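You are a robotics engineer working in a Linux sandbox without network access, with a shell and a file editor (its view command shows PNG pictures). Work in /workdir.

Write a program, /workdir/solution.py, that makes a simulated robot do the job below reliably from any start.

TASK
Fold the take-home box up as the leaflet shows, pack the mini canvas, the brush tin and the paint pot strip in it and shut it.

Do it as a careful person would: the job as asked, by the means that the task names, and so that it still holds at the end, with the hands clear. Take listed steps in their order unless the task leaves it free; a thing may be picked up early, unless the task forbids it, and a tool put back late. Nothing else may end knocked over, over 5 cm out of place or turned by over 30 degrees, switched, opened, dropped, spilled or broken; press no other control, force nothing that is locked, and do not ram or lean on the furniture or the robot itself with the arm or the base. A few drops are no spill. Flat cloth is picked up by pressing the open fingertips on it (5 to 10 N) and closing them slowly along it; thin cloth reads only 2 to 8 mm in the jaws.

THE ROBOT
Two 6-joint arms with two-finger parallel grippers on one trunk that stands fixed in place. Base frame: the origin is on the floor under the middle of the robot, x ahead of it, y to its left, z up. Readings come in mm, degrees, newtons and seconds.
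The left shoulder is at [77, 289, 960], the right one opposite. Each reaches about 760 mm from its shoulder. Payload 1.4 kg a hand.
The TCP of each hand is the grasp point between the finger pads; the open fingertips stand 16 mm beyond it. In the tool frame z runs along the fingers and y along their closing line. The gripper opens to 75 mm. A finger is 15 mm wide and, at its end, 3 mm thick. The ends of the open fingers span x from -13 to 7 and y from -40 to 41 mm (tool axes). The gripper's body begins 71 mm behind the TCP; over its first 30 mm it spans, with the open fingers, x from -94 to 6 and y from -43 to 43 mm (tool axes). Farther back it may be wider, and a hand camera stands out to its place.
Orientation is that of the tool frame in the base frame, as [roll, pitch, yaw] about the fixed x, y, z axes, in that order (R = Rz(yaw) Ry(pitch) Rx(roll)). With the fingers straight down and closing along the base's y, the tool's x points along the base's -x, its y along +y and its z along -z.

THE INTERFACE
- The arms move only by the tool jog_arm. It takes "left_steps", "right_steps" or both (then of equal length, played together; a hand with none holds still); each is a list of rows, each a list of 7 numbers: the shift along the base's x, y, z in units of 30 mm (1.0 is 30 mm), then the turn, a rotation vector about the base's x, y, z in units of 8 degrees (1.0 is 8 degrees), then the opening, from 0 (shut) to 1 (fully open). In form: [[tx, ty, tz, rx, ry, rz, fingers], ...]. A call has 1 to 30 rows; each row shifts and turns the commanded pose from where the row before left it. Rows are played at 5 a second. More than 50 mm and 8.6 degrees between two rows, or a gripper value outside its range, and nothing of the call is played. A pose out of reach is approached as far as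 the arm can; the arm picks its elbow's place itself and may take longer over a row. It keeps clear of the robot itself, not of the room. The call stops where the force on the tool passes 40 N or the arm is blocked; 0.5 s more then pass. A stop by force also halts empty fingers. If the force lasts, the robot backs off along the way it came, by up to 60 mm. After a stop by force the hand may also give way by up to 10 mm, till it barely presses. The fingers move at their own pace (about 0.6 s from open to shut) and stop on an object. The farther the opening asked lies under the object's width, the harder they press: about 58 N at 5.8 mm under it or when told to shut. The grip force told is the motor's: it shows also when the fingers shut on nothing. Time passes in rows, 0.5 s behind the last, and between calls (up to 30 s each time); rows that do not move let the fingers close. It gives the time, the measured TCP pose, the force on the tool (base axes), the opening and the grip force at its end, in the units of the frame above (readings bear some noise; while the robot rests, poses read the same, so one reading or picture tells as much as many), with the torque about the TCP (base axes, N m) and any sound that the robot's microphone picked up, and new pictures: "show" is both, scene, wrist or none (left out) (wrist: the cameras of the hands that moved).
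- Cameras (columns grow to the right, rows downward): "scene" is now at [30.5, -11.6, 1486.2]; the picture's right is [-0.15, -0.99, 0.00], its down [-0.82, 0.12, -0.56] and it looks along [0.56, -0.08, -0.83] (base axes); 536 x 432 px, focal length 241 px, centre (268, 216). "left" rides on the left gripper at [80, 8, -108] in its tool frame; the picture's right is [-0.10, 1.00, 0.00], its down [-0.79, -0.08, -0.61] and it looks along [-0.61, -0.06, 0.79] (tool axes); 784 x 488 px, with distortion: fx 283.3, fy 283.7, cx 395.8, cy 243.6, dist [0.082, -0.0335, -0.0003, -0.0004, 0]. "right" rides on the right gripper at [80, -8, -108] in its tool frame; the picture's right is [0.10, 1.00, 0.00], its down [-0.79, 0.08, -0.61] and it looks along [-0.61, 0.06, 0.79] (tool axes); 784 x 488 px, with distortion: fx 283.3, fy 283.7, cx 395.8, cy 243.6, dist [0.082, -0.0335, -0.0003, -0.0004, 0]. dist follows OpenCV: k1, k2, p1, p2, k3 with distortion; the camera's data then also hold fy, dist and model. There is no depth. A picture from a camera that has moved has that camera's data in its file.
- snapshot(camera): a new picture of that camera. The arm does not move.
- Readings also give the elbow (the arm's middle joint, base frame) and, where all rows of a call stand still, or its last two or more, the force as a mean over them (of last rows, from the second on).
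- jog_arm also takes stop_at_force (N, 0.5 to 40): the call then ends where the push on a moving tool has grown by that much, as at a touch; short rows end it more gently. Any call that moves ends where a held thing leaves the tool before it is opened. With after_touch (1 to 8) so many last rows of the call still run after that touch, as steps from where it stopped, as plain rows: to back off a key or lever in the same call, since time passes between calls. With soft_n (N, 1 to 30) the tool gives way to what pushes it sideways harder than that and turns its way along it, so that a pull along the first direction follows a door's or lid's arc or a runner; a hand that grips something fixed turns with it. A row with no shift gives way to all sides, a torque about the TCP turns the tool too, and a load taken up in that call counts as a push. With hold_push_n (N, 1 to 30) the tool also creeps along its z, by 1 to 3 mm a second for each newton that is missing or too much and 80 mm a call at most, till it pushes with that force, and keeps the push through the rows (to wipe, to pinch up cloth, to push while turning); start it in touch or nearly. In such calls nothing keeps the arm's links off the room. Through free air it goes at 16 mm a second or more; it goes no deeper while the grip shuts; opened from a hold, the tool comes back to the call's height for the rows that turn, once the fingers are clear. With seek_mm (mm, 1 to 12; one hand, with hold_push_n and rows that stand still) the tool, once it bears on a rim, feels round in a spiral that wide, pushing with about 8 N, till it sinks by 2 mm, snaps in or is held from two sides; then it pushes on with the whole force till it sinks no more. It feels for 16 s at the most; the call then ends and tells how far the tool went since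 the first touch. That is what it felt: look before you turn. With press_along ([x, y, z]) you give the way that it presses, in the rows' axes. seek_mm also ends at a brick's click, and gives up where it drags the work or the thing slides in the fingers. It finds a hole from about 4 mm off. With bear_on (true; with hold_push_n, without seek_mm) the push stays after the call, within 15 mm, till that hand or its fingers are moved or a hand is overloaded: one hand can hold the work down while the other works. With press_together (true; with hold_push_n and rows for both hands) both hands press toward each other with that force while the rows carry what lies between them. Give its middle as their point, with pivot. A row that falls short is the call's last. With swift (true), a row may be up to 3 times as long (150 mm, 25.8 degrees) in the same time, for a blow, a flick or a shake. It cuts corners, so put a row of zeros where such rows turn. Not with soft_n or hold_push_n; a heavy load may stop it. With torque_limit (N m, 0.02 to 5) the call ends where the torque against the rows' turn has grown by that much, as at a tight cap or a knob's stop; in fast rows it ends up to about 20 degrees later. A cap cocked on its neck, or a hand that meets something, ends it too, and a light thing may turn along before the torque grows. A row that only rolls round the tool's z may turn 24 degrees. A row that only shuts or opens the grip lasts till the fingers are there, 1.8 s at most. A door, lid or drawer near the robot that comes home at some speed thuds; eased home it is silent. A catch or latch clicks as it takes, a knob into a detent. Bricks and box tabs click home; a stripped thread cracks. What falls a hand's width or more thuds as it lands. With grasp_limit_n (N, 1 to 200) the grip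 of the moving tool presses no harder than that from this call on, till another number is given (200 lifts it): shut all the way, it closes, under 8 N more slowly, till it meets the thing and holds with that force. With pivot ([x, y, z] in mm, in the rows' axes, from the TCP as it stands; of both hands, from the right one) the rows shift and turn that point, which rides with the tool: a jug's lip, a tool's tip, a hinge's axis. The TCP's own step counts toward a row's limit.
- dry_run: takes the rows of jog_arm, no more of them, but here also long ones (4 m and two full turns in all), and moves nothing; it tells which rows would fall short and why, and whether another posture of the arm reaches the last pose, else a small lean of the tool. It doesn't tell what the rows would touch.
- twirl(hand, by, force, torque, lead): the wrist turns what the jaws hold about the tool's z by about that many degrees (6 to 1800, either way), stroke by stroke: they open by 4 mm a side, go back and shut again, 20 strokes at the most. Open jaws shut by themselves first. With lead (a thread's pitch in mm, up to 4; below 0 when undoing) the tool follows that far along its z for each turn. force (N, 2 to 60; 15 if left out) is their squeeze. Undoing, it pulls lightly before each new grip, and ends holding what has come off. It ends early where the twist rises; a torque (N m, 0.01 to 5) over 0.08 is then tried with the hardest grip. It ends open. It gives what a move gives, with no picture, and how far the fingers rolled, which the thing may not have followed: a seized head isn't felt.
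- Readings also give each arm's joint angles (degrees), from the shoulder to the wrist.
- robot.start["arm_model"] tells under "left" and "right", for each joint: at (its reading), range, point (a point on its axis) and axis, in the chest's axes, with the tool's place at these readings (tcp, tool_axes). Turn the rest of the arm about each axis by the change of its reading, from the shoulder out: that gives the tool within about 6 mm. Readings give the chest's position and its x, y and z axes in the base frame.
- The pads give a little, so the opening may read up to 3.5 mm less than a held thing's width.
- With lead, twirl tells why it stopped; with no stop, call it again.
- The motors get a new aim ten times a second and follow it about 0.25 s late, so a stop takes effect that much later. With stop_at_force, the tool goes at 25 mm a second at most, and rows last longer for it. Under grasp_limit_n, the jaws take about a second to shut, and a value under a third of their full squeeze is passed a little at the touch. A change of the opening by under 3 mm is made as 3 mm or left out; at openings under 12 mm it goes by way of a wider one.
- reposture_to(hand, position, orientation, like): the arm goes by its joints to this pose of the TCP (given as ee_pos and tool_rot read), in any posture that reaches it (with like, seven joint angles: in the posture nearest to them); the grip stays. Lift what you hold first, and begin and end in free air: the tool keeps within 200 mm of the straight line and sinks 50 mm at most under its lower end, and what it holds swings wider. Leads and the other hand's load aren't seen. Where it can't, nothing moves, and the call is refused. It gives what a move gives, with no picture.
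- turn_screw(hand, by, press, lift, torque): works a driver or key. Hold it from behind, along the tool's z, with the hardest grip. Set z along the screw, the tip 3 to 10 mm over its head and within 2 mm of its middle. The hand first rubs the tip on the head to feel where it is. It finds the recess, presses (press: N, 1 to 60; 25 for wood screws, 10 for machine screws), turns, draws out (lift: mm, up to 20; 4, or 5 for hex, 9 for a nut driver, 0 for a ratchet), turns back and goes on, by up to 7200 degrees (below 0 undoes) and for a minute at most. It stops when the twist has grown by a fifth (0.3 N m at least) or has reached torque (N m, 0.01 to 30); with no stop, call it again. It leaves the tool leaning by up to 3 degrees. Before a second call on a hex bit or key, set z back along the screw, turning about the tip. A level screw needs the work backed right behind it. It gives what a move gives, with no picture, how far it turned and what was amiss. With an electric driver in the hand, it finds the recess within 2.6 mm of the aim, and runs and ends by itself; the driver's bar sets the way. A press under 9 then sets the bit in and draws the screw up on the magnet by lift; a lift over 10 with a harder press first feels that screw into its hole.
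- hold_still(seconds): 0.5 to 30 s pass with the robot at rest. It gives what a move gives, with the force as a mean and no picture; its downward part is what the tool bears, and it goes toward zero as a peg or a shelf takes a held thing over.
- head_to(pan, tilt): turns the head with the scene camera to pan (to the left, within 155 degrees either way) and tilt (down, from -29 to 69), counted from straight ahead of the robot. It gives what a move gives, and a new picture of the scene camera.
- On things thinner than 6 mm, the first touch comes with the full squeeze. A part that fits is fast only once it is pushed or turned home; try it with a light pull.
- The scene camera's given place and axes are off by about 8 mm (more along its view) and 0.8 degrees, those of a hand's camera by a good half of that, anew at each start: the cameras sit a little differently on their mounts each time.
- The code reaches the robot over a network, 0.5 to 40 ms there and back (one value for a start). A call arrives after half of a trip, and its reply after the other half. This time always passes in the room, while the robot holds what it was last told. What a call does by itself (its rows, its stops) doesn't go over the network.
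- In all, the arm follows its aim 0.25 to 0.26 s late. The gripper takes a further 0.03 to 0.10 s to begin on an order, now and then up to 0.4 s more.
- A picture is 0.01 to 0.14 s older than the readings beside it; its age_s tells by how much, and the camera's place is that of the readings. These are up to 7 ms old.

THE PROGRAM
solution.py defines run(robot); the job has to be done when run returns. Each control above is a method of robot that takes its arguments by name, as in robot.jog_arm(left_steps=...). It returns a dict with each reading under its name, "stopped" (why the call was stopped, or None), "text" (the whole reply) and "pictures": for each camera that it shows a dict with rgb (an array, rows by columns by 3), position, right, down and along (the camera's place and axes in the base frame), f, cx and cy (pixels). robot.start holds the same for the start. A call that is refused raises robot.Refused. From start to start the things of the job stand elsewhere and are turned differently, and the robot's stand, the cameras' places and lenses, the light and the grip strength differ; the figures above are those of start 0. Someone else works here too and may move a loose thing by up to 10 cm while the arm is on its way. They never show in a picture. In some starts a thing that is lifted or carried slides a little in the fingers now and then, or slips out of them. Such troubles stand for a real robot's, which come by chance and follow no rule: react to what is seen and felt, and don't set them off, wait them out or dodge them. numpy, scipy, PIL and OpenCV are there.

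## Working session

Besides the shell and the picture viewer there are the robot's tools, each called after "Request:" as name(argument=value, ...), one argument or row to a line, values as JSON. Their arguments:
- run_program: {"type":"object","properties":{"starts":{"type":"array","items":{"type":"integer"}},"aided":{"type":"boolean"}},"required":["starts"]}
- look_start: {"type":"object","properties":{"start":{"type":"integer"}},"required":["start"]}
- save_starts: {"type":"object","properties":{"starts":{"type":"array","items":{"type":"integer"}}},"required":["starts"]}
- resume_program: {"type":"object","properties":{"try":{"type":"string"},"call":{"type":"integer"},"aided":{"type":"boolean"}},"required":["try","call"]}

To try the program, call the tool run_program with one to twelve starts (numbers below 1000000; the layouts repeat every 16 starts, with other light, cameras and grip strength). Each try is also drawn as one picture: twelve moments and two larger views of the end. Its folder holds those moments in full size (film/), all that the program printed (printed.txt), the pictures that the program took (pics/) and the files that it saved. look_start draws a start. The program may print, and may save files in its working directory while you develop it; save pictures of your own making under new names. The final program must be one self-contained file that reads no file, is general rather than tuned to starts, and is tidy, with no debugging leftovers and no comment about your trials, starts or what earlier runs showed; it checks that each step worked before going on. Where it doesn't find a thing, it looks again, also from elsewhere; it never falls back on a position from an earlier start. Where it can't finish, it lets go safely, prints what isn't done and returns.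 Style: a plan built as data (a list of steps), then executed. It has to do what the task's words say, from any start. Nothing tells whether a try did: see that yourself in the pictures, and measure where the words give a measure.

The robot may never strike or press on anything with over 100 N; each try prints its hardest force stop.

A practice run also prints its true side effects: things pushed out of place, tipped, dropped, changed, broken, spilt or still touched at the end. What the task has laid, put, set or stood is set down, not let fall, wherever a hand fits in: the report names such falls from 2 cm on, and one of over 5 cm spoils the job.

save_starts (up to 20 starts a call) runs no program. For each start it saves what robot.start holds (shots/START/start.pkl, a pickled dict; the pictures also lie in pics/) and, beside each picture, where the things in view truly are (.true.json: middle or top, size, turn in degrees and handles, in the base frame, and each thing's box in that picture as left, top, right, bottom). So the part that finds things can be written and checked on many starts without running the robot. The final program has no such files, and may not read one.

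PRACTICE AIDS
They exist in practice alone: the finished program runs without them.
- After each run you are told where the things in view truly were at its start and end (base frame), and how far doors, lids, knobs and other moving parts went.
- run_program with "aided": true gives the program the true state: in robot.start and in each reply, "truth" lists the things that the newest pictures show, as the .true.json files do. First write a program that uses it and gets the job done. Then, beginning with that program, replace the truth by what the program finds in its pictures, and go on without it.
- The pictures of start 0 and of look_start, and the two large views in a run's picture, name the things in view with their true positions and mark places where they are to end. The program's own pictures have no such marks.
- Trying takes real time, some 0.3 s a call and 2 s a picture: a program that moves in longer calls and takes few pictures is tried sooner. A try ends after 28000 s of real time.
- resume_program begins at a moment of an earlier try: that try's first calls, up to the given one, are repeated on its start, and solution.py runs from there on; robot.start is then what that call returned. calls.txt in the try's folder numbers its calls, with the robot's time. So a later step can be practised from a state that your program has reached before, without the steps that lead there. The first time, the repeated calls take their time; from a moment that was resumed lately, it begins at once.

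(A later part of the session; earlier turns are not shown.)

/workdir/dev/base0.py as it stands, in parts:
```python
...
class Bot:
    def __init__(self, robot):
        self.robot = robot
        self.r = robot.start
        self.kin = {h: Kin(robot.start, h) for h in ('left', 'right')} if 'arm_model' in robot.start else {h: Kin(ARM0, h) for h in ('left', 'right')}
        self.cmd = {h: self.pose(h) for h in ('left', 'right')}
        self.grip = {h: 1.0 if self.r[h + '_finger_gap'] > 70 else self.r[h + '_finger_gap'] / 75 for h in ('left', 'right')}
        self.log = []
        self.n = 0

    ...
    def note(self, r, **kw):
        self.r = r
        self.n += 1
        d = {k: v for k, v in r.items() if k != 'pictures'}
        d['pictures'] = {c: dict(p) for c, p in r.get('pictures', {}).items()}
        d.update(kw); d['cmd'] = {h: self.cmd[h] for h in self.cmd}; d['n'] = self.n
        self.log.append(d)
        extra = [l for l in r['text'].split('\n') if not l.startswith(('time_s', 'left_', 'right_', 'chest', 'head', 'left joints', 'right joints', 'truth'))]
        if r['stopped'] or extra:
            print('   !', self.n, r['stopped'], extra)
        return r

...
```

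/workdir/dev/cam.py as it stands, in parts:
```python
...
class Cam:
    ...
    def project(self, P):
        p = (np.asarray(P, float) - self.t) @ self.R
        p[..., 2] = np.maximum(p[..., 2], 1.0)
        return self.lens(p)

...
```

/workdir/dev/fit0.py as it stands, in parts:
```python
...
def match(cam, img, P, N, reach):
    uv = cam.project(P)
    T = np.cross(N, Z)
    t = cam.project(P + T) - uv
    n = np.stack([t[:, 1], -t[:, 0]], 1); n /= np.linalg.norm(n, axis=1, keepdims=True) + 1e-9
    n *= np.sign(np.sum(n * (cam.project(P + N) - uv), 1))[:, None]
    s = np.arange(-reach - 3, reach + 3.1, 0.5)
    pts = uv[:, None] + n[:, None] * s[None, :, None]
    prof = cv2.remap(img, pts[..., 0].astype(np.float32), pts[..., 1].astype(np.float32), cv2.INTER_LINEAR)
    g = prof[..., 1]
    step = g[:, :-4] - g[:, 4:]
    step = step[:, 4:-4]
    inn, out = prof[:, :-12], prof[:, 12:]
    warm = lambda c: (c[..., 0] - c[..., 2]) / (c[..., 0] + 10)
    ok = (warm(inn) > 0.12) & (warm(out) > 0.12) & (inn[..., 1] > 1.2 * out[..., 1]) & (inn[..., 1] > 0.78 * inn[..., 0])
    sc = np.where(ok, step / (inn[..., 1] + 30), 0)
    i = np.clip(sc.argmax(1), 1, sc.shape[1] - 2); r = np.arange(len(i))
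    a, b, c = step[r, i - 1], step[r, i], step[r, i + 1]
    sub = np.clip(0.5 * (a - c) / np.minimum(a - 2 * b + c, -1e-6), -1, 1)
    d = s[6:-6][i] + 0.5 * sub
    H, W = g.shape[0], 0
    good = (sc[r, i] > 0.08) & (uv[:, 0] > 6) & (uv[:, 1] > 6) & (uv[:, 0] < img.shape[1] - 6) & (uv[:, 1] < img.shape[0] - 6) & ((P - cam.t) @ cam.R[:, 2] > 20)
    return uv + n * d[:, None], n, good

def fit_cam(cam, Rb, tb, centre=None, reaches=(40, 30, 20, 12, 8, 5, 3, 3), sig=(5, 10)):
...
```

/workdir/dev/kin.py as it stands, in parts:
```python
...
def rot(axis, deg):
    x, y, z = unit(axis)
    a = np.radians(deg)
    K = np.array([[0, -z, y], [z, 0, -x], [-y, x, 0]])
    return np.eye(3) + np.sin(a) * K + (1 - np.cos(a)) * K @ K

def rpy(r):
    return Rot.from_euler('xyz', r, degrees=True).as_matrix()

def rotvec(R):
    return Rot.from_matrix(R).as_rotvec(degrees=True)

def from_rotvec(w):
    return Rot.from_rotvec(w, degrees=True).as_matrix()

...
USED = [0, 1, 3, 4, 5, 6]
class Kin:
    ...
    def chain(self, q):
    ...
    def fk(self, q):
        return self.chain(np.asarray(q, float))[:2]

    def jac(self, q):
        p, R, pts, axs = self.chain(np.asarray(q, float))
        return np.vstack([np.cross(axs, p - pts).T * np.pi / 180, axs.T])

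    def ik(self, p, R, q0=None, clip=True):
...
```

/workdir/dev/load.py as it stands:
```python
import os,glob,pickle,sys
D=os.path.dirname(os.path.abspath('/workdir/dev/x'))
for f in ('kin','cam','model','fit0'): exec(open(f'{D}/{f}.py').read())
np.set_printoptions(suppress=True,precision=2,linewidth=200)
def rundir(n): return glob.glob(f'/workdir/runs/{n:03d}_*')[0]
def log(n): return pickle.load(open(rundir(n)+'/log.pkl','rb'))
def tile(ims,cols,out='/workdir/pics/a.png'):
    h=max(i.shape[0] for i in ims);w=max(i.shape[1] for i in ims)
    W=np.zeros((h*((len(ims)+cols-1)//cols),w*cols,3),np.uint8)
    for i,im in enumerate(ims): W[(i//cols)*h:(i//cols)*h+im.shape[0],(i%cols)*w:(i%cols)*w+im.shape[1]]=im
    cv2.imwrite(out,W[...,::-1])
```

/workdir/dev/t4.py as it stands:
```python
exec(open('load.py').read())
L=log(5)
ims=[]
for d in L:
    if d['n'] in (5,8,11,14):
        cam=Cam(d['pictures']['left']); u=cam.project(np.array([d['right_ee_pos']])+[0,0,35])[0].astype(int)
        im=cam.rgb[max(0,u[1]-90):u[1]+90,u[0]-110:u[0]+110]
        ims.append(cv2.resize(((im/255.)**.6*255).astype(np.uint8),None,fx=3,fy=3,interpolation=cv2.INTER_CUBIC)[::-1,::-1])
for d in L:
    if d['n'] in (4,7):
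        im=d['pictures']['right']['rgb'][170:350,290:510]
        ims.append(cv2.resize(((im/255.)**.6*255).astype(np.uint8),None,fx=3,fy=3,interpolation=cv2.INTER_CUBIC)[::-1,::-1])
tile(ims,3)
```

View /workdir/pics/a.png

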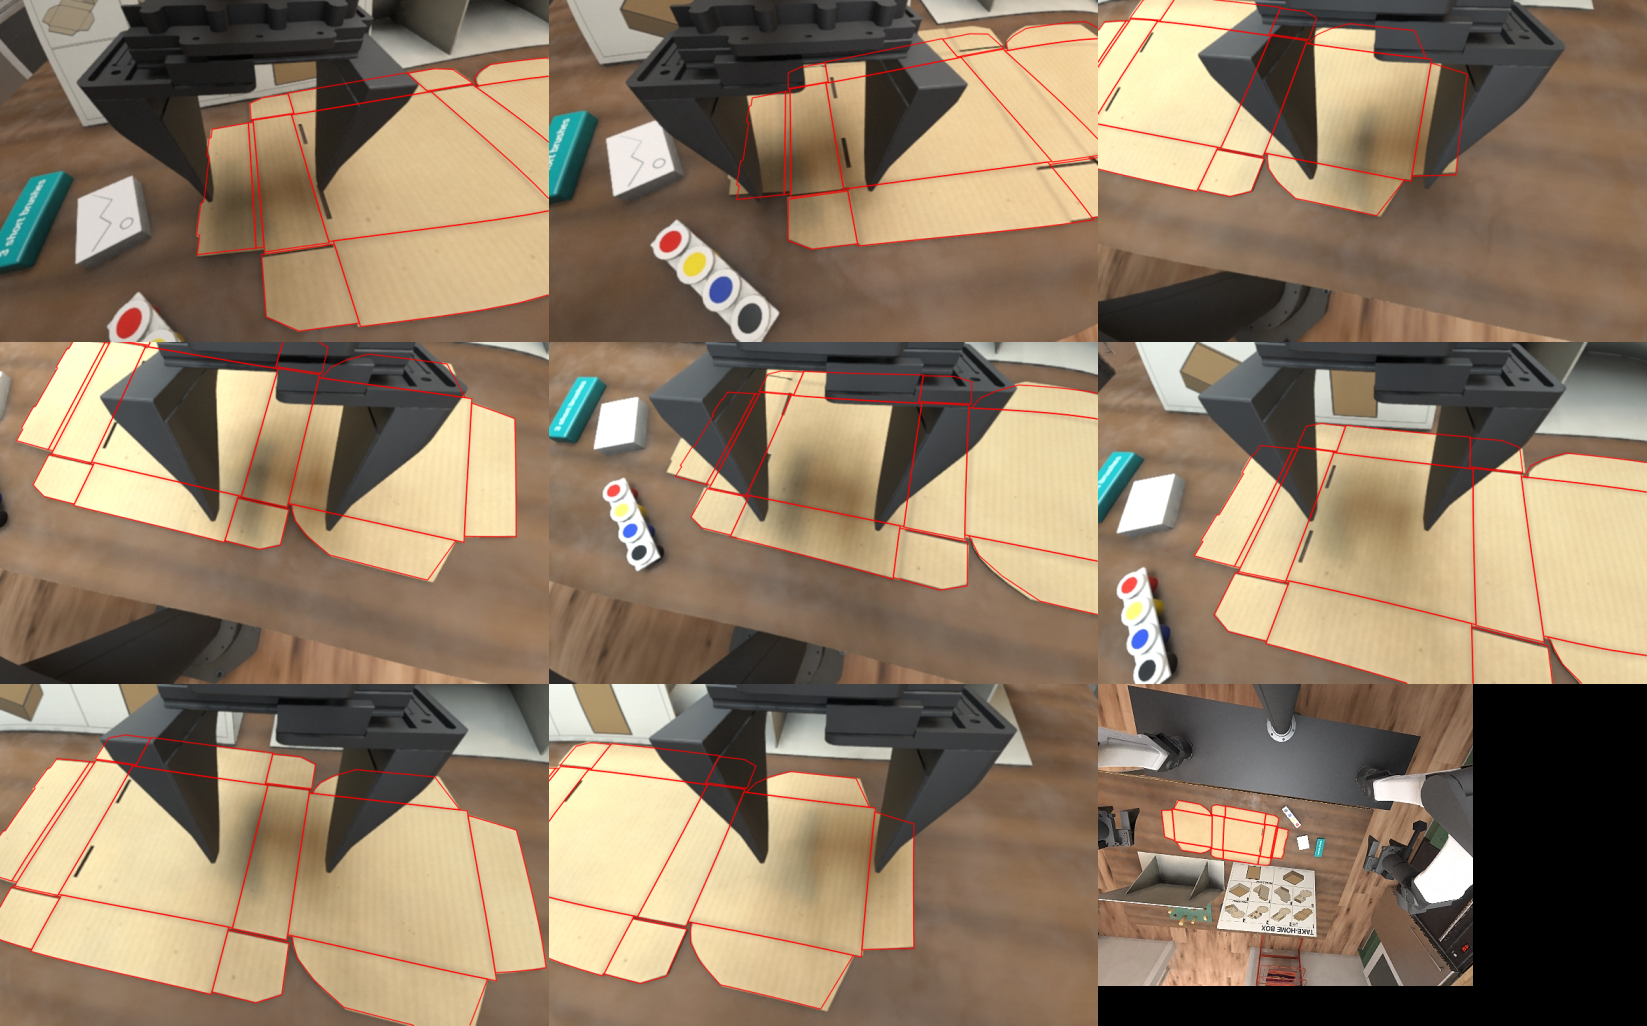

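View /workdir/runs/005_start3/film.png

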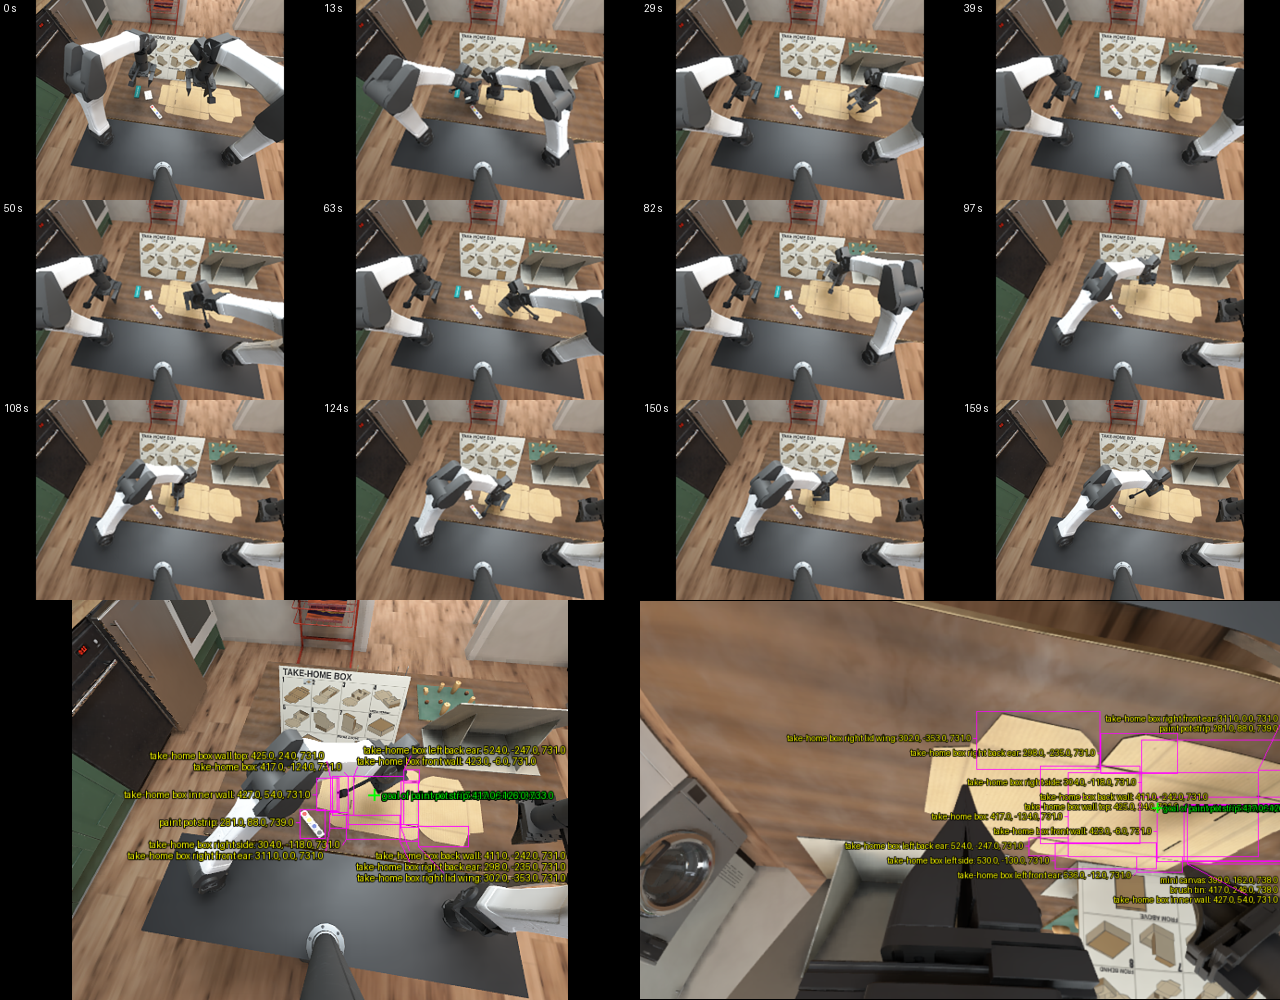

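```bash
cd /workdir/dev; rm ../pics/a.png; sed -i "s/np.array(\[d\['right_ee_pos'\]\])/np.array([L[d['n']-2]['right_ee_pos']])/" t4.py; python3 t4.py; python3 - <<'E'
s=open('base0.py').read()
s=s.replace("""        self.r = r
        self.n += 1
""","""        self.r = r = {**self.r, **r}
        self.n += 1
""").replace("'truth'))","'truth', 'taken'))")
open('base0.py','w').write(s)
E
```

```text
(no output)
```

View /workdir/pics/a.png

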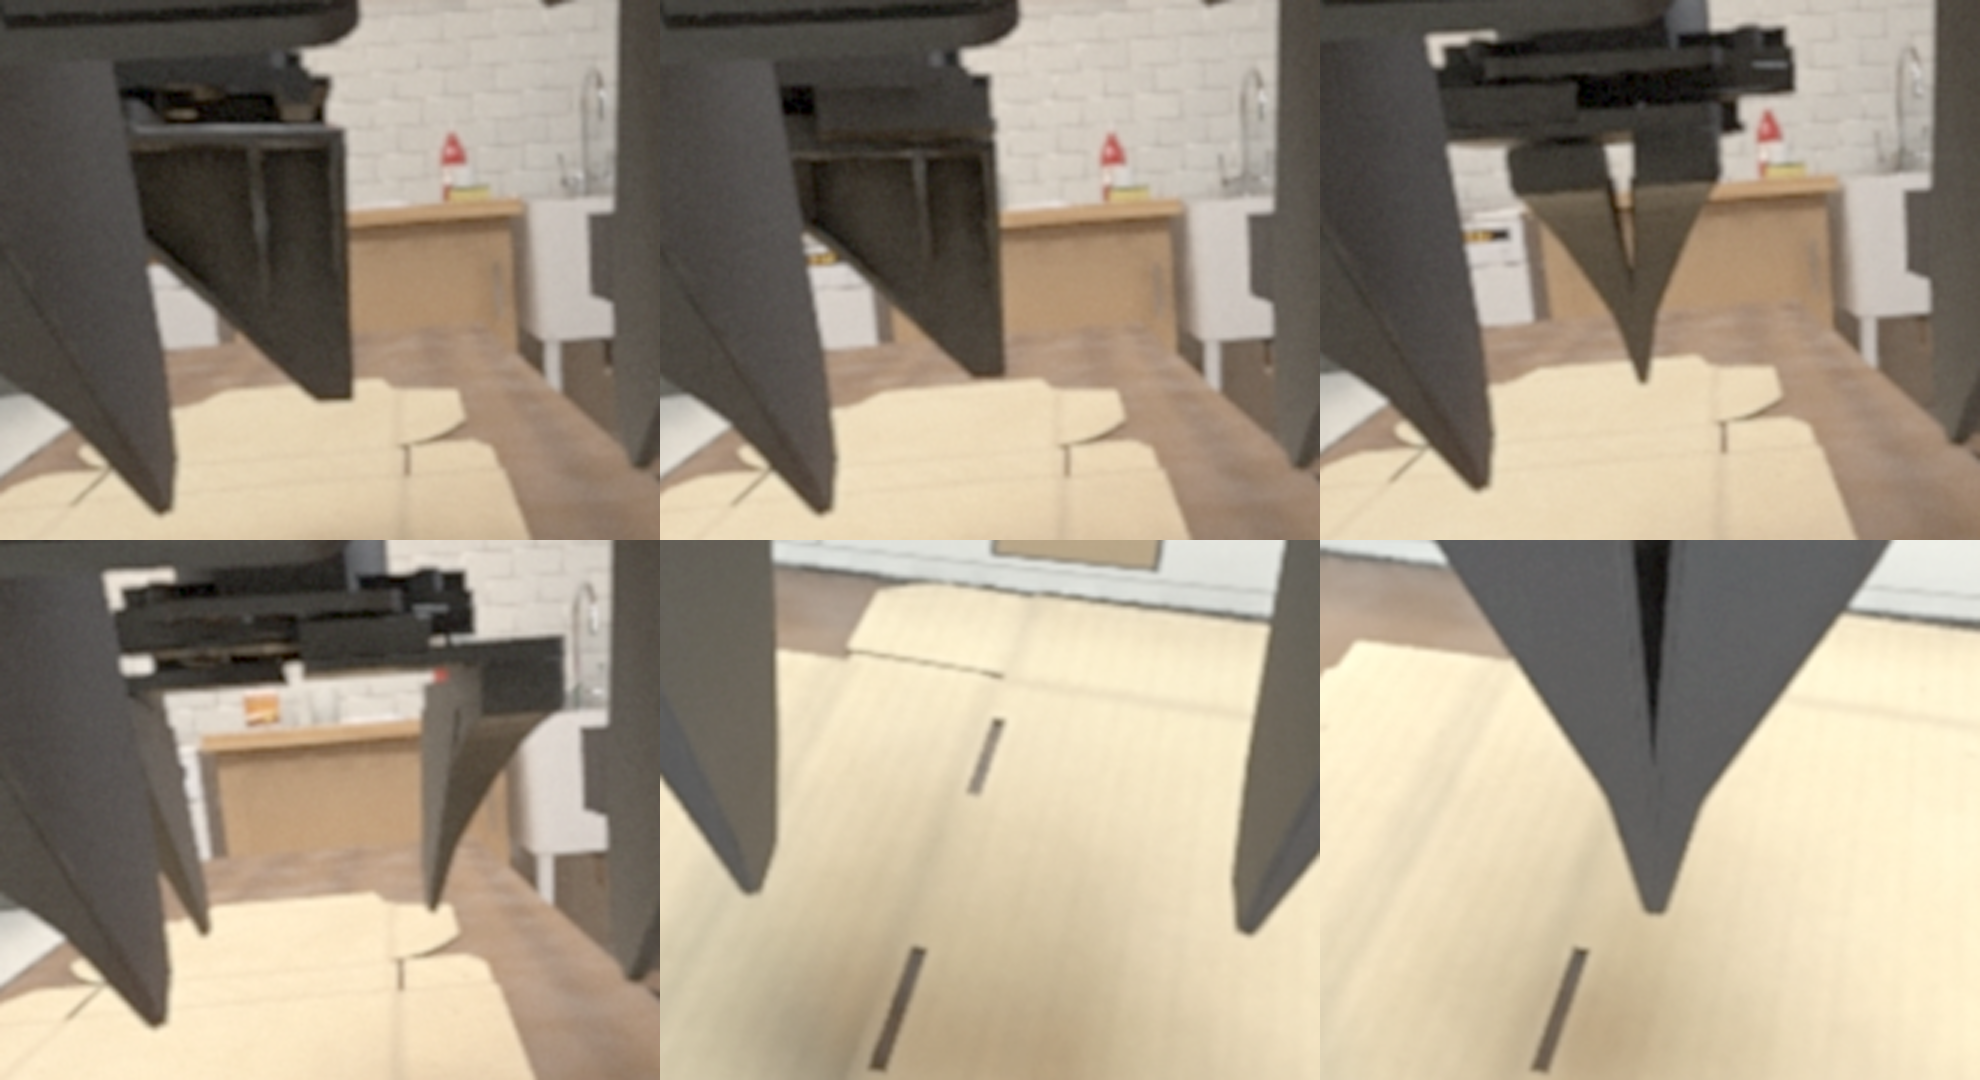

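```bash
cd /workdir/dev; cat > t5.py <<'E'
exec(open('load.py').read())
L=log(5)
ims=[]
for h in ('left','right'):
  for op in (1,0):
    S=[d['pictures'][h] for d in L if d['n']>19 and h in d['pictures'] and (d[h+'_finger_gap']>40)==op]
    d=[d for d in L if d['n']>19 and h in d['pictures'] and (d[h+'_finger_gap']>40)==op][0]
    im=np.max([p['rgb'] for p in S],0)
    cam=Cam(d['pictures'][h]); p=np.array(d[h+'_ee_pos']); R=rpy(d[h+'_tool_rot'])
    print(h,d[h+'_finger_gap'],R.T@(cam.t-p),(R.T@cam.R).T.round(4).tolist())
    im=((im/255.)**.7*255).astype(np.uint8)
    g=d[h+'_finger_gap']/2
    for s in (1,-1):
        for pts in ([(7,0,16),(-3,0,16),(-75,0,-56),(7,0,-56),(7,0,16)],[(7,1.5,16),(7,4.5,-4),(7,26,-45),(7,26,-56),(7,0,-56)]):
            P=np.array([(x,s*(g+y),z) for x,y,z in pts])@R.T+p
            cv2.polylines(im,[cam.project(P).round().astype(np.int32)],False,(255,0,0))
    ims.append(im[::-1,::-1])
tile(ims,2)
E
python3 t5.py
```

```text
left 75.0 [  80.42    8.46 -107.32] [[-0.0982, 0.9952, -0.0001], [-0.7875, -0.0778, -0.6114], [-0.6085, -0.0599, 0.7913]]
left 0.0 [  80.79    6.59 -107.28] [[-0.0966, 0.9953, 0.0004], [-0.787, -0.0761, -0.6122], [-0.6093, -0.0595, 0.7907]]
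right 75.0 [  79.41   -6.41 -109.47] [[0.0977, 0.9952, -0.0011], [-0.787, 0.0766, -0.6122], [-0.6092, 0.0607, 0.7907]]
right 0.0 [  80.25   -6.49 -109.43] [[0.0978, 0.9952, 0.0002], [-0.7873, 0.0775, -0.6116], [-0.6087, 0.0597, 0.7911]]
```

View /workdir/pics/a.png

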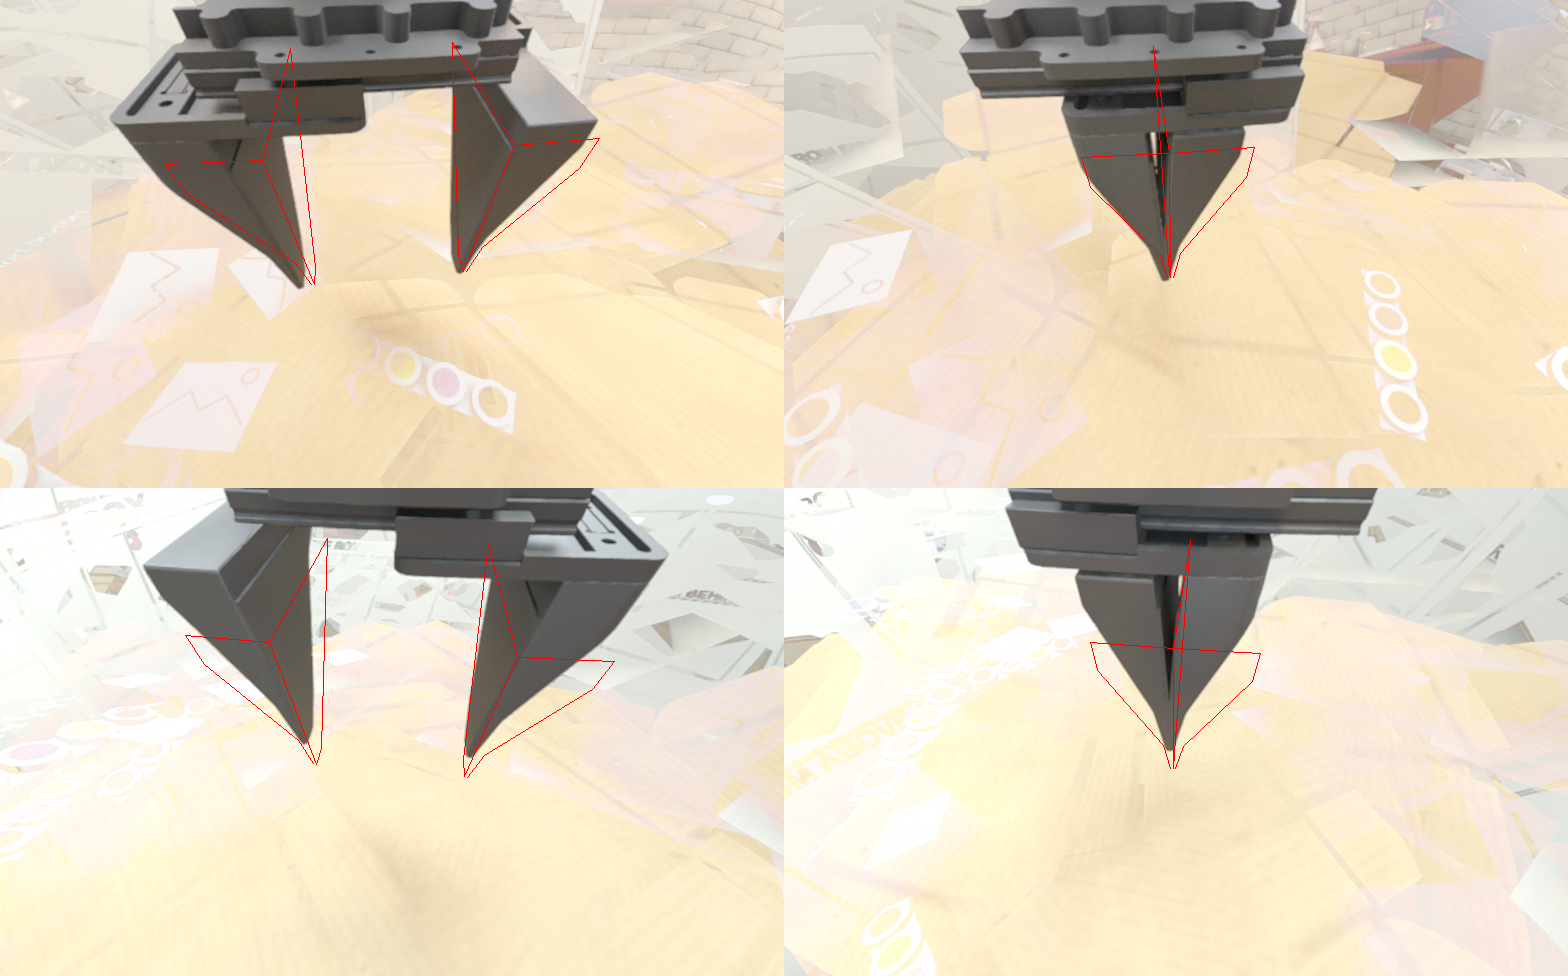

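```bash
cd /workdir/dev; python3 - <<'E'
s=open('fit0.py').read()
s=s.replace("    return uv + n * d[:, None], n, good\n","""    m = uv + n * d[:, None]
    if getattr(cam, 'mask', None) is not None:
        for w in (uv, m):
            good &= map_coordinates(cam.mask, w.T[::-1], order=0, cval=1) == 0
    return m, n, good
""")
open('fit0.py','w').write(s)
E
cat > t6.py <<'E'
exec(open('load.py').read())
L=log(5)
tb=np.array([417,-124,730.]); Rb=rot(Z,177)
out={}
for h in ('left','right'):
  masks={}
  for op in (1,0):
    S=[d['pictures'][h] for d in L if d['n']>19 and h in d['pictures'] and (d[h+'_finger_gap']>40)==op]
    im=np.max([p['rgb'] for p in S],0)
    masks[op]=cv2.dilate((im.max(2)<130).astype(np.uint8),np.ones((9,9),np.uint8))
  out[h]=[]
  for d in L:
    if d['n']>19 and h in d['pictures']:
        best=None
        p=np.array(d[h+'_ee_pos']); R=rpy(d[h+'_tool_rot'])
        for x0 in ([0,0,0,0,0,0],[3,0,-3,5,0,-5],[1,-1,4,-2,0,-15]):
            cam=Cam(d['pictures'][h]); cam.mask=masks[d[h+'_finger_gap']>40]
            R0,t0=cam.R.copy(),cam.t.copy()
            Q=from_rotvec(x0[:3]); cam.R=Q@cam.R; cam.t=p+Q@(cam.t-p)+x0[3:]
            x,r,good,C,m,n=fit_cam(cam,Rb,tb,p)
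            sc=(np.abs(r)<0.8).sum()
            if best is None or sc>best[0]: best=(sc,cam,r,good,C)
        sc,cam,r,good,C=best
        Q=cam.R@R0.T
        x=np.r_[rotvec(Q),cam.t-(p+Q@(t0-p))]
        q=np.array(d[h+'_joint angles'])[USED]
        print(d['n'],h[0],x,sc,good.sum(),np.sqrt(np.diag(C))[3:].max().round(1),q,(R.T@(t0-p)).round(1))
        out[h].append(dict(q=q,R=cam.R,t=cam.t,R0=R0,t0=t0,p=p,Rt=R,C=C,sc=sc,good=good.sum(),d={k:v for k,v in d.items() if k!='pictures'}))
pickle.dump(out,open('cal5.pkl','wb'))
E
python3 t6.py
```

```text
65 l [ 4.3  -0.82 -2.48  8.21  0.73 -8.54] 164 168 0.6 [ 34.6  26.5 112.7  18.4  87.9  45.6] [  80.4    8.5 -107.3]
67 l [ 4.2  -1.21 -1.98  3.21  4.54 -6.01] 157 157 1.1 [ 42.8  53.3  64.8  34.9  81.2 -51.6] [  80.8    6.6 -107.3]
69 l [ 3.95 -1.34 -2.36  5.8   4.31 -8.82] 142 160 0.9 [ 60.7  34.3 106.3  14.7  88.1 -67.3] [  79.8    6.7 -107.4]
71 l [ 3.36  0.16 -3.69  2.97 -1.49 -1.41] 178 207 0.6 [ 45.4  48.5  68.4  61.6  89.3 -63.8] [  80.     7.3 -107.1]
73 l [ 3.36  0.15 -3.74  4.13 -2.41 -3.89] 224 261 0.5 [ 36.   26.9 104.2  47.5  89.3  21.9] [  80.6    8.1 -106.8]
75 l [ 3.92 -0.87 -3.27 10.32  4.8  -8.5 ] 139 146 0.7 [46.6 45.5 80.8 44.6 93.3 54.6] [  80.7    8.4 -106.9]
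77 l [ 4.22 -1.51 -2.21  2.18 -2.16 -5.41] 207 237 0.3 [40.5 47.9 76.5 30.  74.7 -1.8] [  81.2    7.8 -107.2]
79 l [ 3.54 -0.63 -2.91  4.75 -0.33 -5.06] 214 244 0.3 [42.6 41.7 91.5 40.3 87.9 -3.6] [  80.5    7.5 -107. ]
81 l [ 4.37 -1.15 -2.11  5.27 -1.98 -7.01] 178 184 0.9 [ 44.2   9.1 132.1  16.1  90.7 -10.9] [  80.8    7.8 -107.2]
83 l [ 3.33 -2.13 -2.62  5.84  7.49 -9.  ] 168 179 0.5 [ 66.3  44.3  74.3  47.3  86.8 -79. ] [  79.9    6.8 -107.1]
85 l [ 4.1  -1.35 -3.    7.01  0.   -9.22] 224 272 0.3 [ 48.9  36.  101.8  24.3  83.4  32.6] [  80.8    8.5 -107.3]
87 l [ 3.47 -1.79 -2.74  6.6   7.04 -7.05] 167 184 0.7 [ 67.1  51.2  68.3  47.4  89.4 -61.8] [  79.9    7.  -106.7]
89 l [ 4.27 -1.58 -3.23  6.26  0.49 -8.18] 117 130 0.7 [55.5 48.2 79.5 40.3 86.3 15.5] [  81.     7.9 -107.1]
91 l [  4.1   -1.3   -2.95   8.72   4.63 -10.19] 185 239 0.4 [55.4 53.9 56.7 50.3 89.8 66.6] [  80.3    8.6 -107.1]
93 l [ 3.66 -0.43 -3.52  5.07 -0.71 -5.63] 159 203 0.4 [40.6 48.9 77.5 51.1 88.1 27. ] [  80.5    8.4 -106.8]
95 l [  4.35  -1.32  -2.24  10.15   2.75 -11.45] 238 321 0.3 [ 47.2  33.6 104.6  15.7  81.9  50.1] [  80.8    9.  -107.4]
97 l [ 4.89 -0.44 -2.27 11.58  4.95 -8.95] 141 145 1.7 [50.7 66.8 43.5 36.3 97.1 36.1] [  80.8    8.5 -107.1]
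99 l [  4.49  -1.47  -2.22  10.97   3.25 -10.9 ] 241 321 0.3 [ 50.8  33.2 105.9  14.3  85.6  48.1] [  80.7    8.5 -107.3]
101 l [ 4.62 -0.47 -2.71  3.88 -0.78 -4.07] 168 177 0.4 [ 49.4  38.7  94.5  22.1  99.2 -35.5] [  80.7    6.7 -107.3]
103 l [ 4.14  0.63 -2.74  3.99 -3.17 -2.61] 184 196 0.5 [ 25.5  32.5 103.9  25.3  78.8  15.4] [  80.8    8.6 -106.9]
105 l [ 3.77 -1.36 -2.87  4.65  1.13 -4.96] 148 182 0.7 [ 51.5  40.1  82.1  46.9  88.6 -13.5] [  80.4    7.5 -107.1]
107 l [ 4.82 -1.5  -1.85  5.49  3.01 -6.68] 190 214 1.4 [52.4 47.5 75.5 26.  94.8 -3.4] [  80.8    7.5 -107. ]
20 r [ -2.58  -2.07   2.63   6.    -0.19 -11.67] 102 129 1.2 [ 41.6  27.6 117.1   5.7  96.5   0.4] [  79.4   -6.4 -109.5]
22 r [ -1.26  -1.67   4.22   2.49   1.6  -14.88] 116 148 0.8 [ 37.5  28.9 104.7  38.4  93.5   7.9] [  80.2   -6.5 -109.4]
24 r [  0.6   -0.92   4.83  -1.9    1.51 -12.95] 140 168 1.5 [  3.2  13.5 122.5  44.8  90.9  59.1] [  81.4   -8.6 -109.2]
26 r [  0.36  -0.7    4.1   -1.24   0.54 -11.89] 181 228 0.5 [19.3 47.9 69.1 62.8 90.4 79.9] [  81.4   -8.6 -109.4]
28 r [ -1.4   -0.03   3.57   3.88   3.38 -10.99] 155 178 0.5 [ -7.4   9.4 132.4  16.3  84.5  45. ] [  80.8   -7.5 -109.9]
30 r [  0.61  -0.52   3.88   0.34  -0.66 -14.89] 230 292 0.3 [ 25.8  25.2 111.8  53.6  91.8  37.3] [  81.3   -7.4 -109. ]
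32 r [ -0.77   0.18   3.61   3.03   1.92 -12.41] 157 181 0.6 [  4.5  21.8 111.1  39.9  89.9  31.2] [  81.2   -7.4 -109.3]
34 r [ -1.54  -1.38   3.83   2.97  -0.7  -14.24] 205 255 0.4 [ 38.2   9.1 130.8  17.9  95.3  55.5] [  80.7   -7.  -109.5]
36 r [ -2.48  -1.62   3.42   5.83   2.7  -10.1 ] 229 261 0.2 [ -4.1  -8.3 144.6  17.2  78.8 -26.2] [  79.8   -6.8 -109.4]
38 r [ -1.91  -1.47   3.54   6.41   2.04 -10.53] 206 237 0.3 [ -3.2  -1.4 140.7  20.1  83.3 -45.8] [  79.8   -6.7 -109.3]
40 r [ -2.43  -1.62   3.07   6.47   1.22 -12.46] 156 199 1.0 [ 36.4  -0.4 140.1  10.9 102.3  18.3] [  80.    -6.7 -109.5]
42 r [ -0.21  -1.31   4.     6.02  -0.15 -13.38] 120 134 1.0 [ 36.3  56.6  51.3  73.9  90.3 -51.3] [  78.8   -6.3 -109.3]
44 r [ -0.2   -0.79   4.17   1.51   0.69 -13.72] 131 159 0.6 [ -0.1  48.2  70.1  69.8  89.5 -17.4] [  80.8   -6.1 -108.8]
46 r [  0.29  -1.16   3.78   0.73  -0.28 -13.85] 122 165 0.6 [ 2.1 49.3 71.4 71.5 87.3  0.7] [  81.5   -7.  -108.8]
48 r [ -1.41  -1.87   3.66   5.34  -1.49 -10.95] 139 154 2.3 [ 35.2   7.9 135.1  17.4  86.2 -17. ] [  79.3   -6.3 -109.1]
50 r [ -0.3   -1.16   4.17   4.29  -0.61 -12.25] 137 145 1.3 [ 26.9  43.3  72.7  60.8  89.2 -40.7] [  79.3   -6.3 -109.5]
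52 r [ -0.02  -0.75   3.83   0.92   2.67 -15.81] 139 154 1.3 [ 1.8 58.9 53.1 76.5 88.9 45.4] [  81.5   -8.1 -109.2]
54 r [ -1.07  -0.74   3.51   1.52  -0.25 -12.5 ] 115 154 0.6 [  2.5  32.7 100.   43.   89.7 -14.1] [  80.6   -6.5 -109.5]
56 r [ -0.79  -1.03   4.04   4.3   -0.59 -12.91] 129 141 1.1 [ 35.6  40.4  79.2  56.1  89.4 -14. ] [  80.    -6.3 -109.4]
58 r [ -0.23  -1.06   4.27  -0.25   0.27 -14.45] 165 251 0.4 [  4.9  15.9 127.   37.6  89.9  18.4] [  81.5   -7.3 -109.4]
60 r [ -0.98  -3.12   4.18   0.27  -4.24 -14.45] 130 131 1.6 [20.9 33.3 93.  31.4 86.1 47.2] [  81.2   -6.9 -109.2]
62 r [ -1.21  -1.06   3.96   4.37   0.31 -12.13] 143 161 0.5 [ 23.6  34.9 100.9  36.6  92.5 -29.2] [  79.9   -6.7 -109.4]
```

```bash
cd /workdir/dev; cat > t7.py <<'E'
exec(open('load.py').read())
from scipy.optimize import least_squares
cal=pickle.load(open('cal5.pkl','rb'))
st=pickle.load(open('../shots/3/start.pkl','rb'))
def grav(K,q):
    p,R,pts,axs=K.chain(q)
    ms=[(1.24,(pts[1]+pts[2])/2,1),(0.85,(pts[2]+pts[3])/2,2),(0.46,(pts[3]+pts[4])/2,3),(0.35,pts[5],4),(0.7,p+R@[-35,0,-85],5)]
    return np.array([sum(np.cross((c-pts[j])/1000,[0,0,-9.81*m])@axs[j] for m,c,k in ms if k>=j) for j in range(6)])
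for h in cal:
    K=Kin(st,h); D=cal[h]
    for d in D:
        d['g']=grav(K,d['q']); p,R=K.fk(d['q'])
        d['qc']=K.ik(*d['d']['cmd'][h],d['q'])[0]
    e=np.array([np.r_[K.fk(d['q'])[0]-d['p'],rotvec(K.fk(d['q'])[1]@d['Rt'].T)] for d in D]); print(h,'fk-read',e.mean(0),e.std(0))
    cr=np.array([K.fk(d['q'])[1].T@(d['t0']-K.fk(d['q'])[0]) for d in D]); print(' cam in fk',cr.mean(0),cr.std(0))
    print(' q-qc',np.array([d['q']-d['qc'] for d in D]).T.round(1))
    mR=D[0]['Rt'].T@D[0]['R0']; mt=cr.mean(0)
    for use in ('om','omg','omgb','omgs','omgbs'):
        def f(x,raw=False):
            o,mr,mtt,g,br,bt,s=x[:6],x[6:9],x[9:12],x[12:18]*('g' in use),x[18:21]*('b' in use),x[21:24]*('b' in use),x[24:30]*('s' in use)
            r=[]
            for d in D:
                p,R=K.fk(d['q']+o+g*d['g']+s*np.tanh((d['q']-d['qc'])/.2))
                Q=from_rotvec(br); p=Q@(p-K.point[0])+K.point[0]+bt; R=Q@R
                Rc=R@from_rotvec(mr)@mR; tc=p+R@(mt+mtt)
                Q=d['R']@Rc.T
                e=np.r_[rotvec(Q),d['t']-(p+Q@(tc-p))]
                r.append(e if raw else np.linalg.solve(np.linalg.cholesky(d['C']*2+np.diag([.1]*3+[.4]*3)**2),e))
            return np.array(r) if raw else np.r_[np.ravel(r),x/np.r_[[3]*6,[.5]*3,[6]*3,[.5]*6,[1]*3,[5]*3,[.5]*6]]
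        s=least_squares(f,np.zeros(30),loss='soft_l1')
        x=s.x;print(' ',use,round(s.cost),'res',f(x,1).std(0),'\n     o',x[:6],'m',x[6:12],'g',x[12:18],'b',x[18:24],'s',x[24:])
E
python3 t7.py
```

```text
left fk-read [-0.06  0.1  -0.19 -0.    0.01 -0.  ] [0.21 0.18 0.25 0.05 0.04 0.04]
 cam in fk [  80.41    7.75 -107.25] [0.37 0.64 0.22]
 q-qc [[ 0.  -0.4 -0.1  0.2  0.7 -0.1  0.6 -0.4 -0.3 -0.3  0.6 -0.3  0.5 -0.   0.2 -0.3 -0.5 -0.5  0.4  0.3 -0.2 -0.6]
 [-0.8 -1.4  2.3 -1.7  1.8 -1.2 -1.6  1.9  0.9 -1.   2.  -1.3  2.3 -1.9  2.1  1.9 -2.3  1.5 -1.3  1.9 -1.4 -1.5]
 [ 1.2  1.2 -1.3  1.7 -0.7  1.2  1.6 -0.1 -0.5  0.4 -0.4  1.  -0.8  2.  -0.3 -0.5  3.3 -0.4 -0.8 -0.6  1.4  1.6]
 [ 0.6 -1.2  1.4 -1.1  0.4 -0.4  0.2 -1.   0.5 -0.6  0.3 -0.9  0.8 -1.8 -0.6  0.5 -2.1  0.6  0.8 -0.1 -0.9  0.8]
 [-0.8  1.1 -1.1 -0.7 -1.  -0.8  1.  -1.1 -1.   0.7  0.1 -0.9  0.8 -0.9  0.4  0.8 -1.1  0.8 -0.8  0.8 -0.8 -1. ]
 [-0.4  0.8  0.8 -0.8 -0.5 -0.4  0.8  0.7  0.8  0.7 -0.6  0.6 -0.6 -0.9  0.7 -0.7  0.7 -0.8  0.8 -0.8  0.4 -0.8]]
  om 250 res [0.19 0.44 0.25 2.2  2.82 2.13] 
     o [-0.04  1.94 -2.86  3.36  2.53 -3.5 ] m [-0.09 -0.    0.12 -3.78 -5.89  3.4 ] g [0. 0. 0. 0. 0. 0.] b [0. 0. 0. 0. 0. 0.] s [0. 0. 0. 0. 0. 0.]
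  omg 218 res [0.22 0.4  0.26 1.82 2.89 1.95] 
     o [-0.05  1.89 -1.56  3.45  2.62 -3.52] m [ 0.02 -0.13  0.12 -2.36 -5.87  6.18] g [-0.    0.   -0.4   1.27 -0.    0.24] b [0. 0. 0. 0. 0. 0.] s [0. 0. 0. 0. 0. 0.]
  omgb 149 res [0.2  0.4  0.24 1.54 1.98 1.24] 
     o [ 0.25 -1.25  1.37  3.48  1.64 -2.93] m [-0.2  -0.01  0.11 -3.93 -5.01  0.42] g [ 0.    0.12 -0.37  0.67  0.55  0.14] b [  0.01  -1.34  -0.03   9.22  -7.01 -13.93] s [0. 0. 0. 0. 0. 0.]
  omgs 164 res [0.19 0.39 0.24 1.75 1.95 2.04] 
     o [ 0.02  2.77 -2.99  2.97  2.58 -3.45] m [-0.05 -0.17  0.12 -2.73 -5.29  2.61] g [ 0.   -0.04 -0.07  1.11 -0.6   0.02] b [-0. -0. -0.  0.  0. -0.] s [ 0.25  0.15  0.03 -0.03  0.16  0.09]
  omgbs 76 res [0.14 0.38 0.16 1.23 1.19 1.21] 
     o [ 0.2  -0.28 -0.73  2.21  1.53 -3.03] m [-0.18 -0.01  0.12 -4.09 -4.58  0.53] g [-0.    0.02  0.23  0.43  0.02 -0.01] b [ 0.52 -1.02 -0.02  8.21 -6.9  -6.65] s [0.24 0.18 0.08 0.01 0.12 0.06]
right fk-read [ 0.04  0.09 -0.16 -0.   -0.01 -0.  ] [0.31 0.22 0.25 0.04 0.06 0.05]
 cam in fk [  80.43   -7.13 -109.47] [0.92 0.77 0.31]
 q-qc [[-0.6  0.4  0.3 -0.4  0.2 -0.5  0.2 -0.6  0.2 -0.3 -0.8 -0.6  0.1 -0.3 -0.2  0.1  0.7 -0.4 -0.3  0.4 -0.4 -0.5]
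 [ 1.7 -1.2  1.5 -1.5  1.4 -1.   1.8  1.4  1.4 -0.4 -0.7 -0.7  1.9 -1.   1.4 -1.2 -1.1  1.9 -1.2  1.5 -0.6  1.5]
 [-0.8  1.  -1.1  1.1 -1.1  0.6  0.3 -1.1 -1.1  0.4  0.6 -0.7 -0.8 -1.3 -1.3  0.  -1.6 -1.5  0.6 -1.1 -0.4 -1.5]
 [ 1.1 -0.7 -0.6 -1.   0.9 -0.6  1.1  1.1 -1.1 -0.4  1.3  0.5  0.3  0.2  1.4  0.  -0.   1.3 -0.5  0.8  1.3  1.1]
 [-1.   0.6  0.8  0.7  0.7 -0.8  0.8 -1.   0.6 -0.6 -1.4 -0.2  0.6  0.5 -0.8 -0.8  0.8  0.6 -0.9 -0.2  0.5 -1. ]
 [-0.9 -0.6 -0.9 -0.7  0.7  0.3  0.6 -0.9  0.9  0.9 -1.   0.6 -0.6 -0.5  0.5  0.5 -0.7  0.6 -0.1 -0.3 -0.7  0.4]]
  om 162 res [0.33 0.49 0.31 1.21 2.22 1.42] 
     o [ 0.29 -0.23  0.96 -1.64  0.06 -3.81] m [ 0.54  0.39 -0.07 -0.11  0.7   9.96] g [0. 0. 0. 0. 0. 0.] b [0. 0. 0. 0. 0. 0.] s [0. 0. 0. 0. 0. 0.]
  omg 139 res [0.24 0.59 0.3  1.2  2.18 1.42] 
     o [ 0.3  -2.07  1.89 -0.95  0.09 -3.79] m [ 0.58  0.38 -0.08 -0.27  1.11 15.35] g [ 0.    0.12 -0.24  1.12 -2.45  0.01] b [0. 0. 0. 0. 0. 0.] s [0. 0. 0. 0. 0. 0.]
  omgb 90 res [0.26 0.53 0.31 1.22 1.77 1.3 ] 
     o [ 0.04 -1.79  2.07 -0.65  0.07 -3.99] m [ 0.37  0.48 -0.05 -1.22  0.04 11.51] g [ 0.    0.14 -0.25  0.77  0.07 -0.01] b [ 0.04 -0.96  0.    0.5   3.76 -6.17] s [0. 0. 0. 0. 0. 0.]
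  omgs 118 res [0.26 0.57 0.29 1.13 1.93 1.44] 
     o [ 0.34 -1.99  1.53 -1.14  0.1  -3.78] m [ 0.58  0.41 -0.07 -0.32  0.95 14.47] g [ 0.    0.11 -0.12  0.93 -1.37 -0.06] b [-0.  0. -0. -0.  0.  0.] s [ 0.15  0.04 -0.01  0.02 -0.05  0.15]
  omgbs 69 res [0.25 0.49 0.3  1.26 1.73 1.35] 
     o [ 0.16 -0.98  1.38 -0.84  0.05 -3.9 ] m [ 0.35  0.59 -0.05 -1.77 -0.36 11.11] g [-0.    0.11 -0.14  0.61  0.15 -0.04] b [ 0.04 -1.25  0.02 -1.15  3.   -5.7 ] s [ 0.18  0.05  0.   -0.01  0.11  0.07]
```

```bash
cd /workdir/dev; cat > t8.py <<'E'
exec(open('load.py').read())
st=pickle.load(open('../shots/3/start.pkl','rb'))
L=log(5)
exec(open('t7.py').read().split('def grav')[1].split('for h in cal')[0].join(['def grav','']))
for h in ('left','right'):
    K=Kin(st,h); E=[];T=[];G=[];S=[];M=[]
    qp=None
    for d in L:
        if 'args' not in d or h+'_steps' not in d['args']: continue
        q=np.array(d[h+'_joint angles'])[USED]; qc=K.ik(*d['cmd'][h],q)[0]
        J=K.jac(q); J=np.vstack([J[:3]*180/np.pi/1000,J[3:]])
        tau=J.T@np.r_[d[h+'_force'],d[h+'_moment']]
        E.append(q-qc);T.append(tau);G.append(grav(K,q)); M.append(0*q if qp is None else q-qp); qp=q
    E,T,G,M=map(np.array,(E,T,G,M))
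    for j in range(6):
        A=np.c_[E[:,j]*np.pi/180,G[:,j],np.ones(len(E))]
        x=np.linalg.lstsq(A,T[:,j],rcond=None)[0]
        mv=np.abs(M[:,j])>4
        s=np.sign(M[mv,j]); B=np.c_[s,s*np.abs(G[mv,j]),np.ones(mv.sum()),G[mv,j]]
        y=np.linalg.lstsq(B,E[mv,j],rcond=None)[0]
        print(h,j,'kp,g,c',x,'res',np.std(A@x-T[:,j]).round(3),'| dead',y,np.std(B@y-E[mv,j]).round(2),'G',G[:,j].min().round(1),G[:,j].max().round(1),'creep',np.abs(M[~mv,j]).mean().round(2))
E
python3 t8.py
```

```text
left 0 kp,g,c [24.19  0.   -0.08] res 0.239 | dead [-0.38  0.    0.11  0.  ] 0.19 G 0.0 0.0 creep 0.33
left 1 kp,g,c [-8.85  0.08 -0.54] res 0.336 | dead [ 1.6  -0.34  0.12  0.04] 0.29 G 3.9 12.8 creep 0.32
left 2 kp,g,c [40.83  0.51 -2.56] res 0.515 | dead [ 6.79 -1.6  -1.78  0.37] 0.75 G 4.3 5.7 creep 0.26
left 3 kp,g,c [-22.03   1.21  -0.45] res 0.674 | dead [-1.1  -0.83 -0.26  0.18] 1.11 G 0.0 1.0 creep 0.91
left 4 kp,g,c [ 2.67 -0.12  0.04] res 0.116 | dead [-1.12 -8.51 -0.16 -5.66] 0.23 G -0.1 0.4 creep 0.91
left 5 kp,g,c [1.26 2.01 0.03] res 0.111 | dead [-1.57 -3.84  0.06  5.04] 0.45 G -0.0 0.0 creep 1.0
right 0 kp,g,c [ 5.61  0.   -0.03] res 0.17 | dead [-0.4   0.   -0.06  0.  ] 0.18 G 0.0 0.0 creep 0.31
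right 1 kp,g,c [-8.24  0.    0.11] res 0.268 | dead [-0.52 -0.11  0.38  0.01] 0.27 G 3.7 11.3 creep 0.32
right 2 kp,g,c [34.87  0.59 -2.33] res 0.554 | dead [-4.14  0.77 -1.04  0.18] 0.75 G 3.7 5.1 creep 0.36
right 3 kp,g,c [-14.29   0.07   0.12] res 0.536 | dead [-1.28 -0.66  0.04  0.34] 1.06 G -0.3 0.8 creep 0.77
right 4 kp,g,c [ 1.45 -0.09  0.03] res 0.091 | dead [-1.16  8.66 -0.16 15.38] 0.24 G -0.1 0.1 creep 0.57
right 5 kp,g,c [ 1.52 -1.08 -0.02] res 0.085 | dead [ -1.65   6.63   0.03 -22.35] 0.67 G -0.0 0.0 creep 0.73
```

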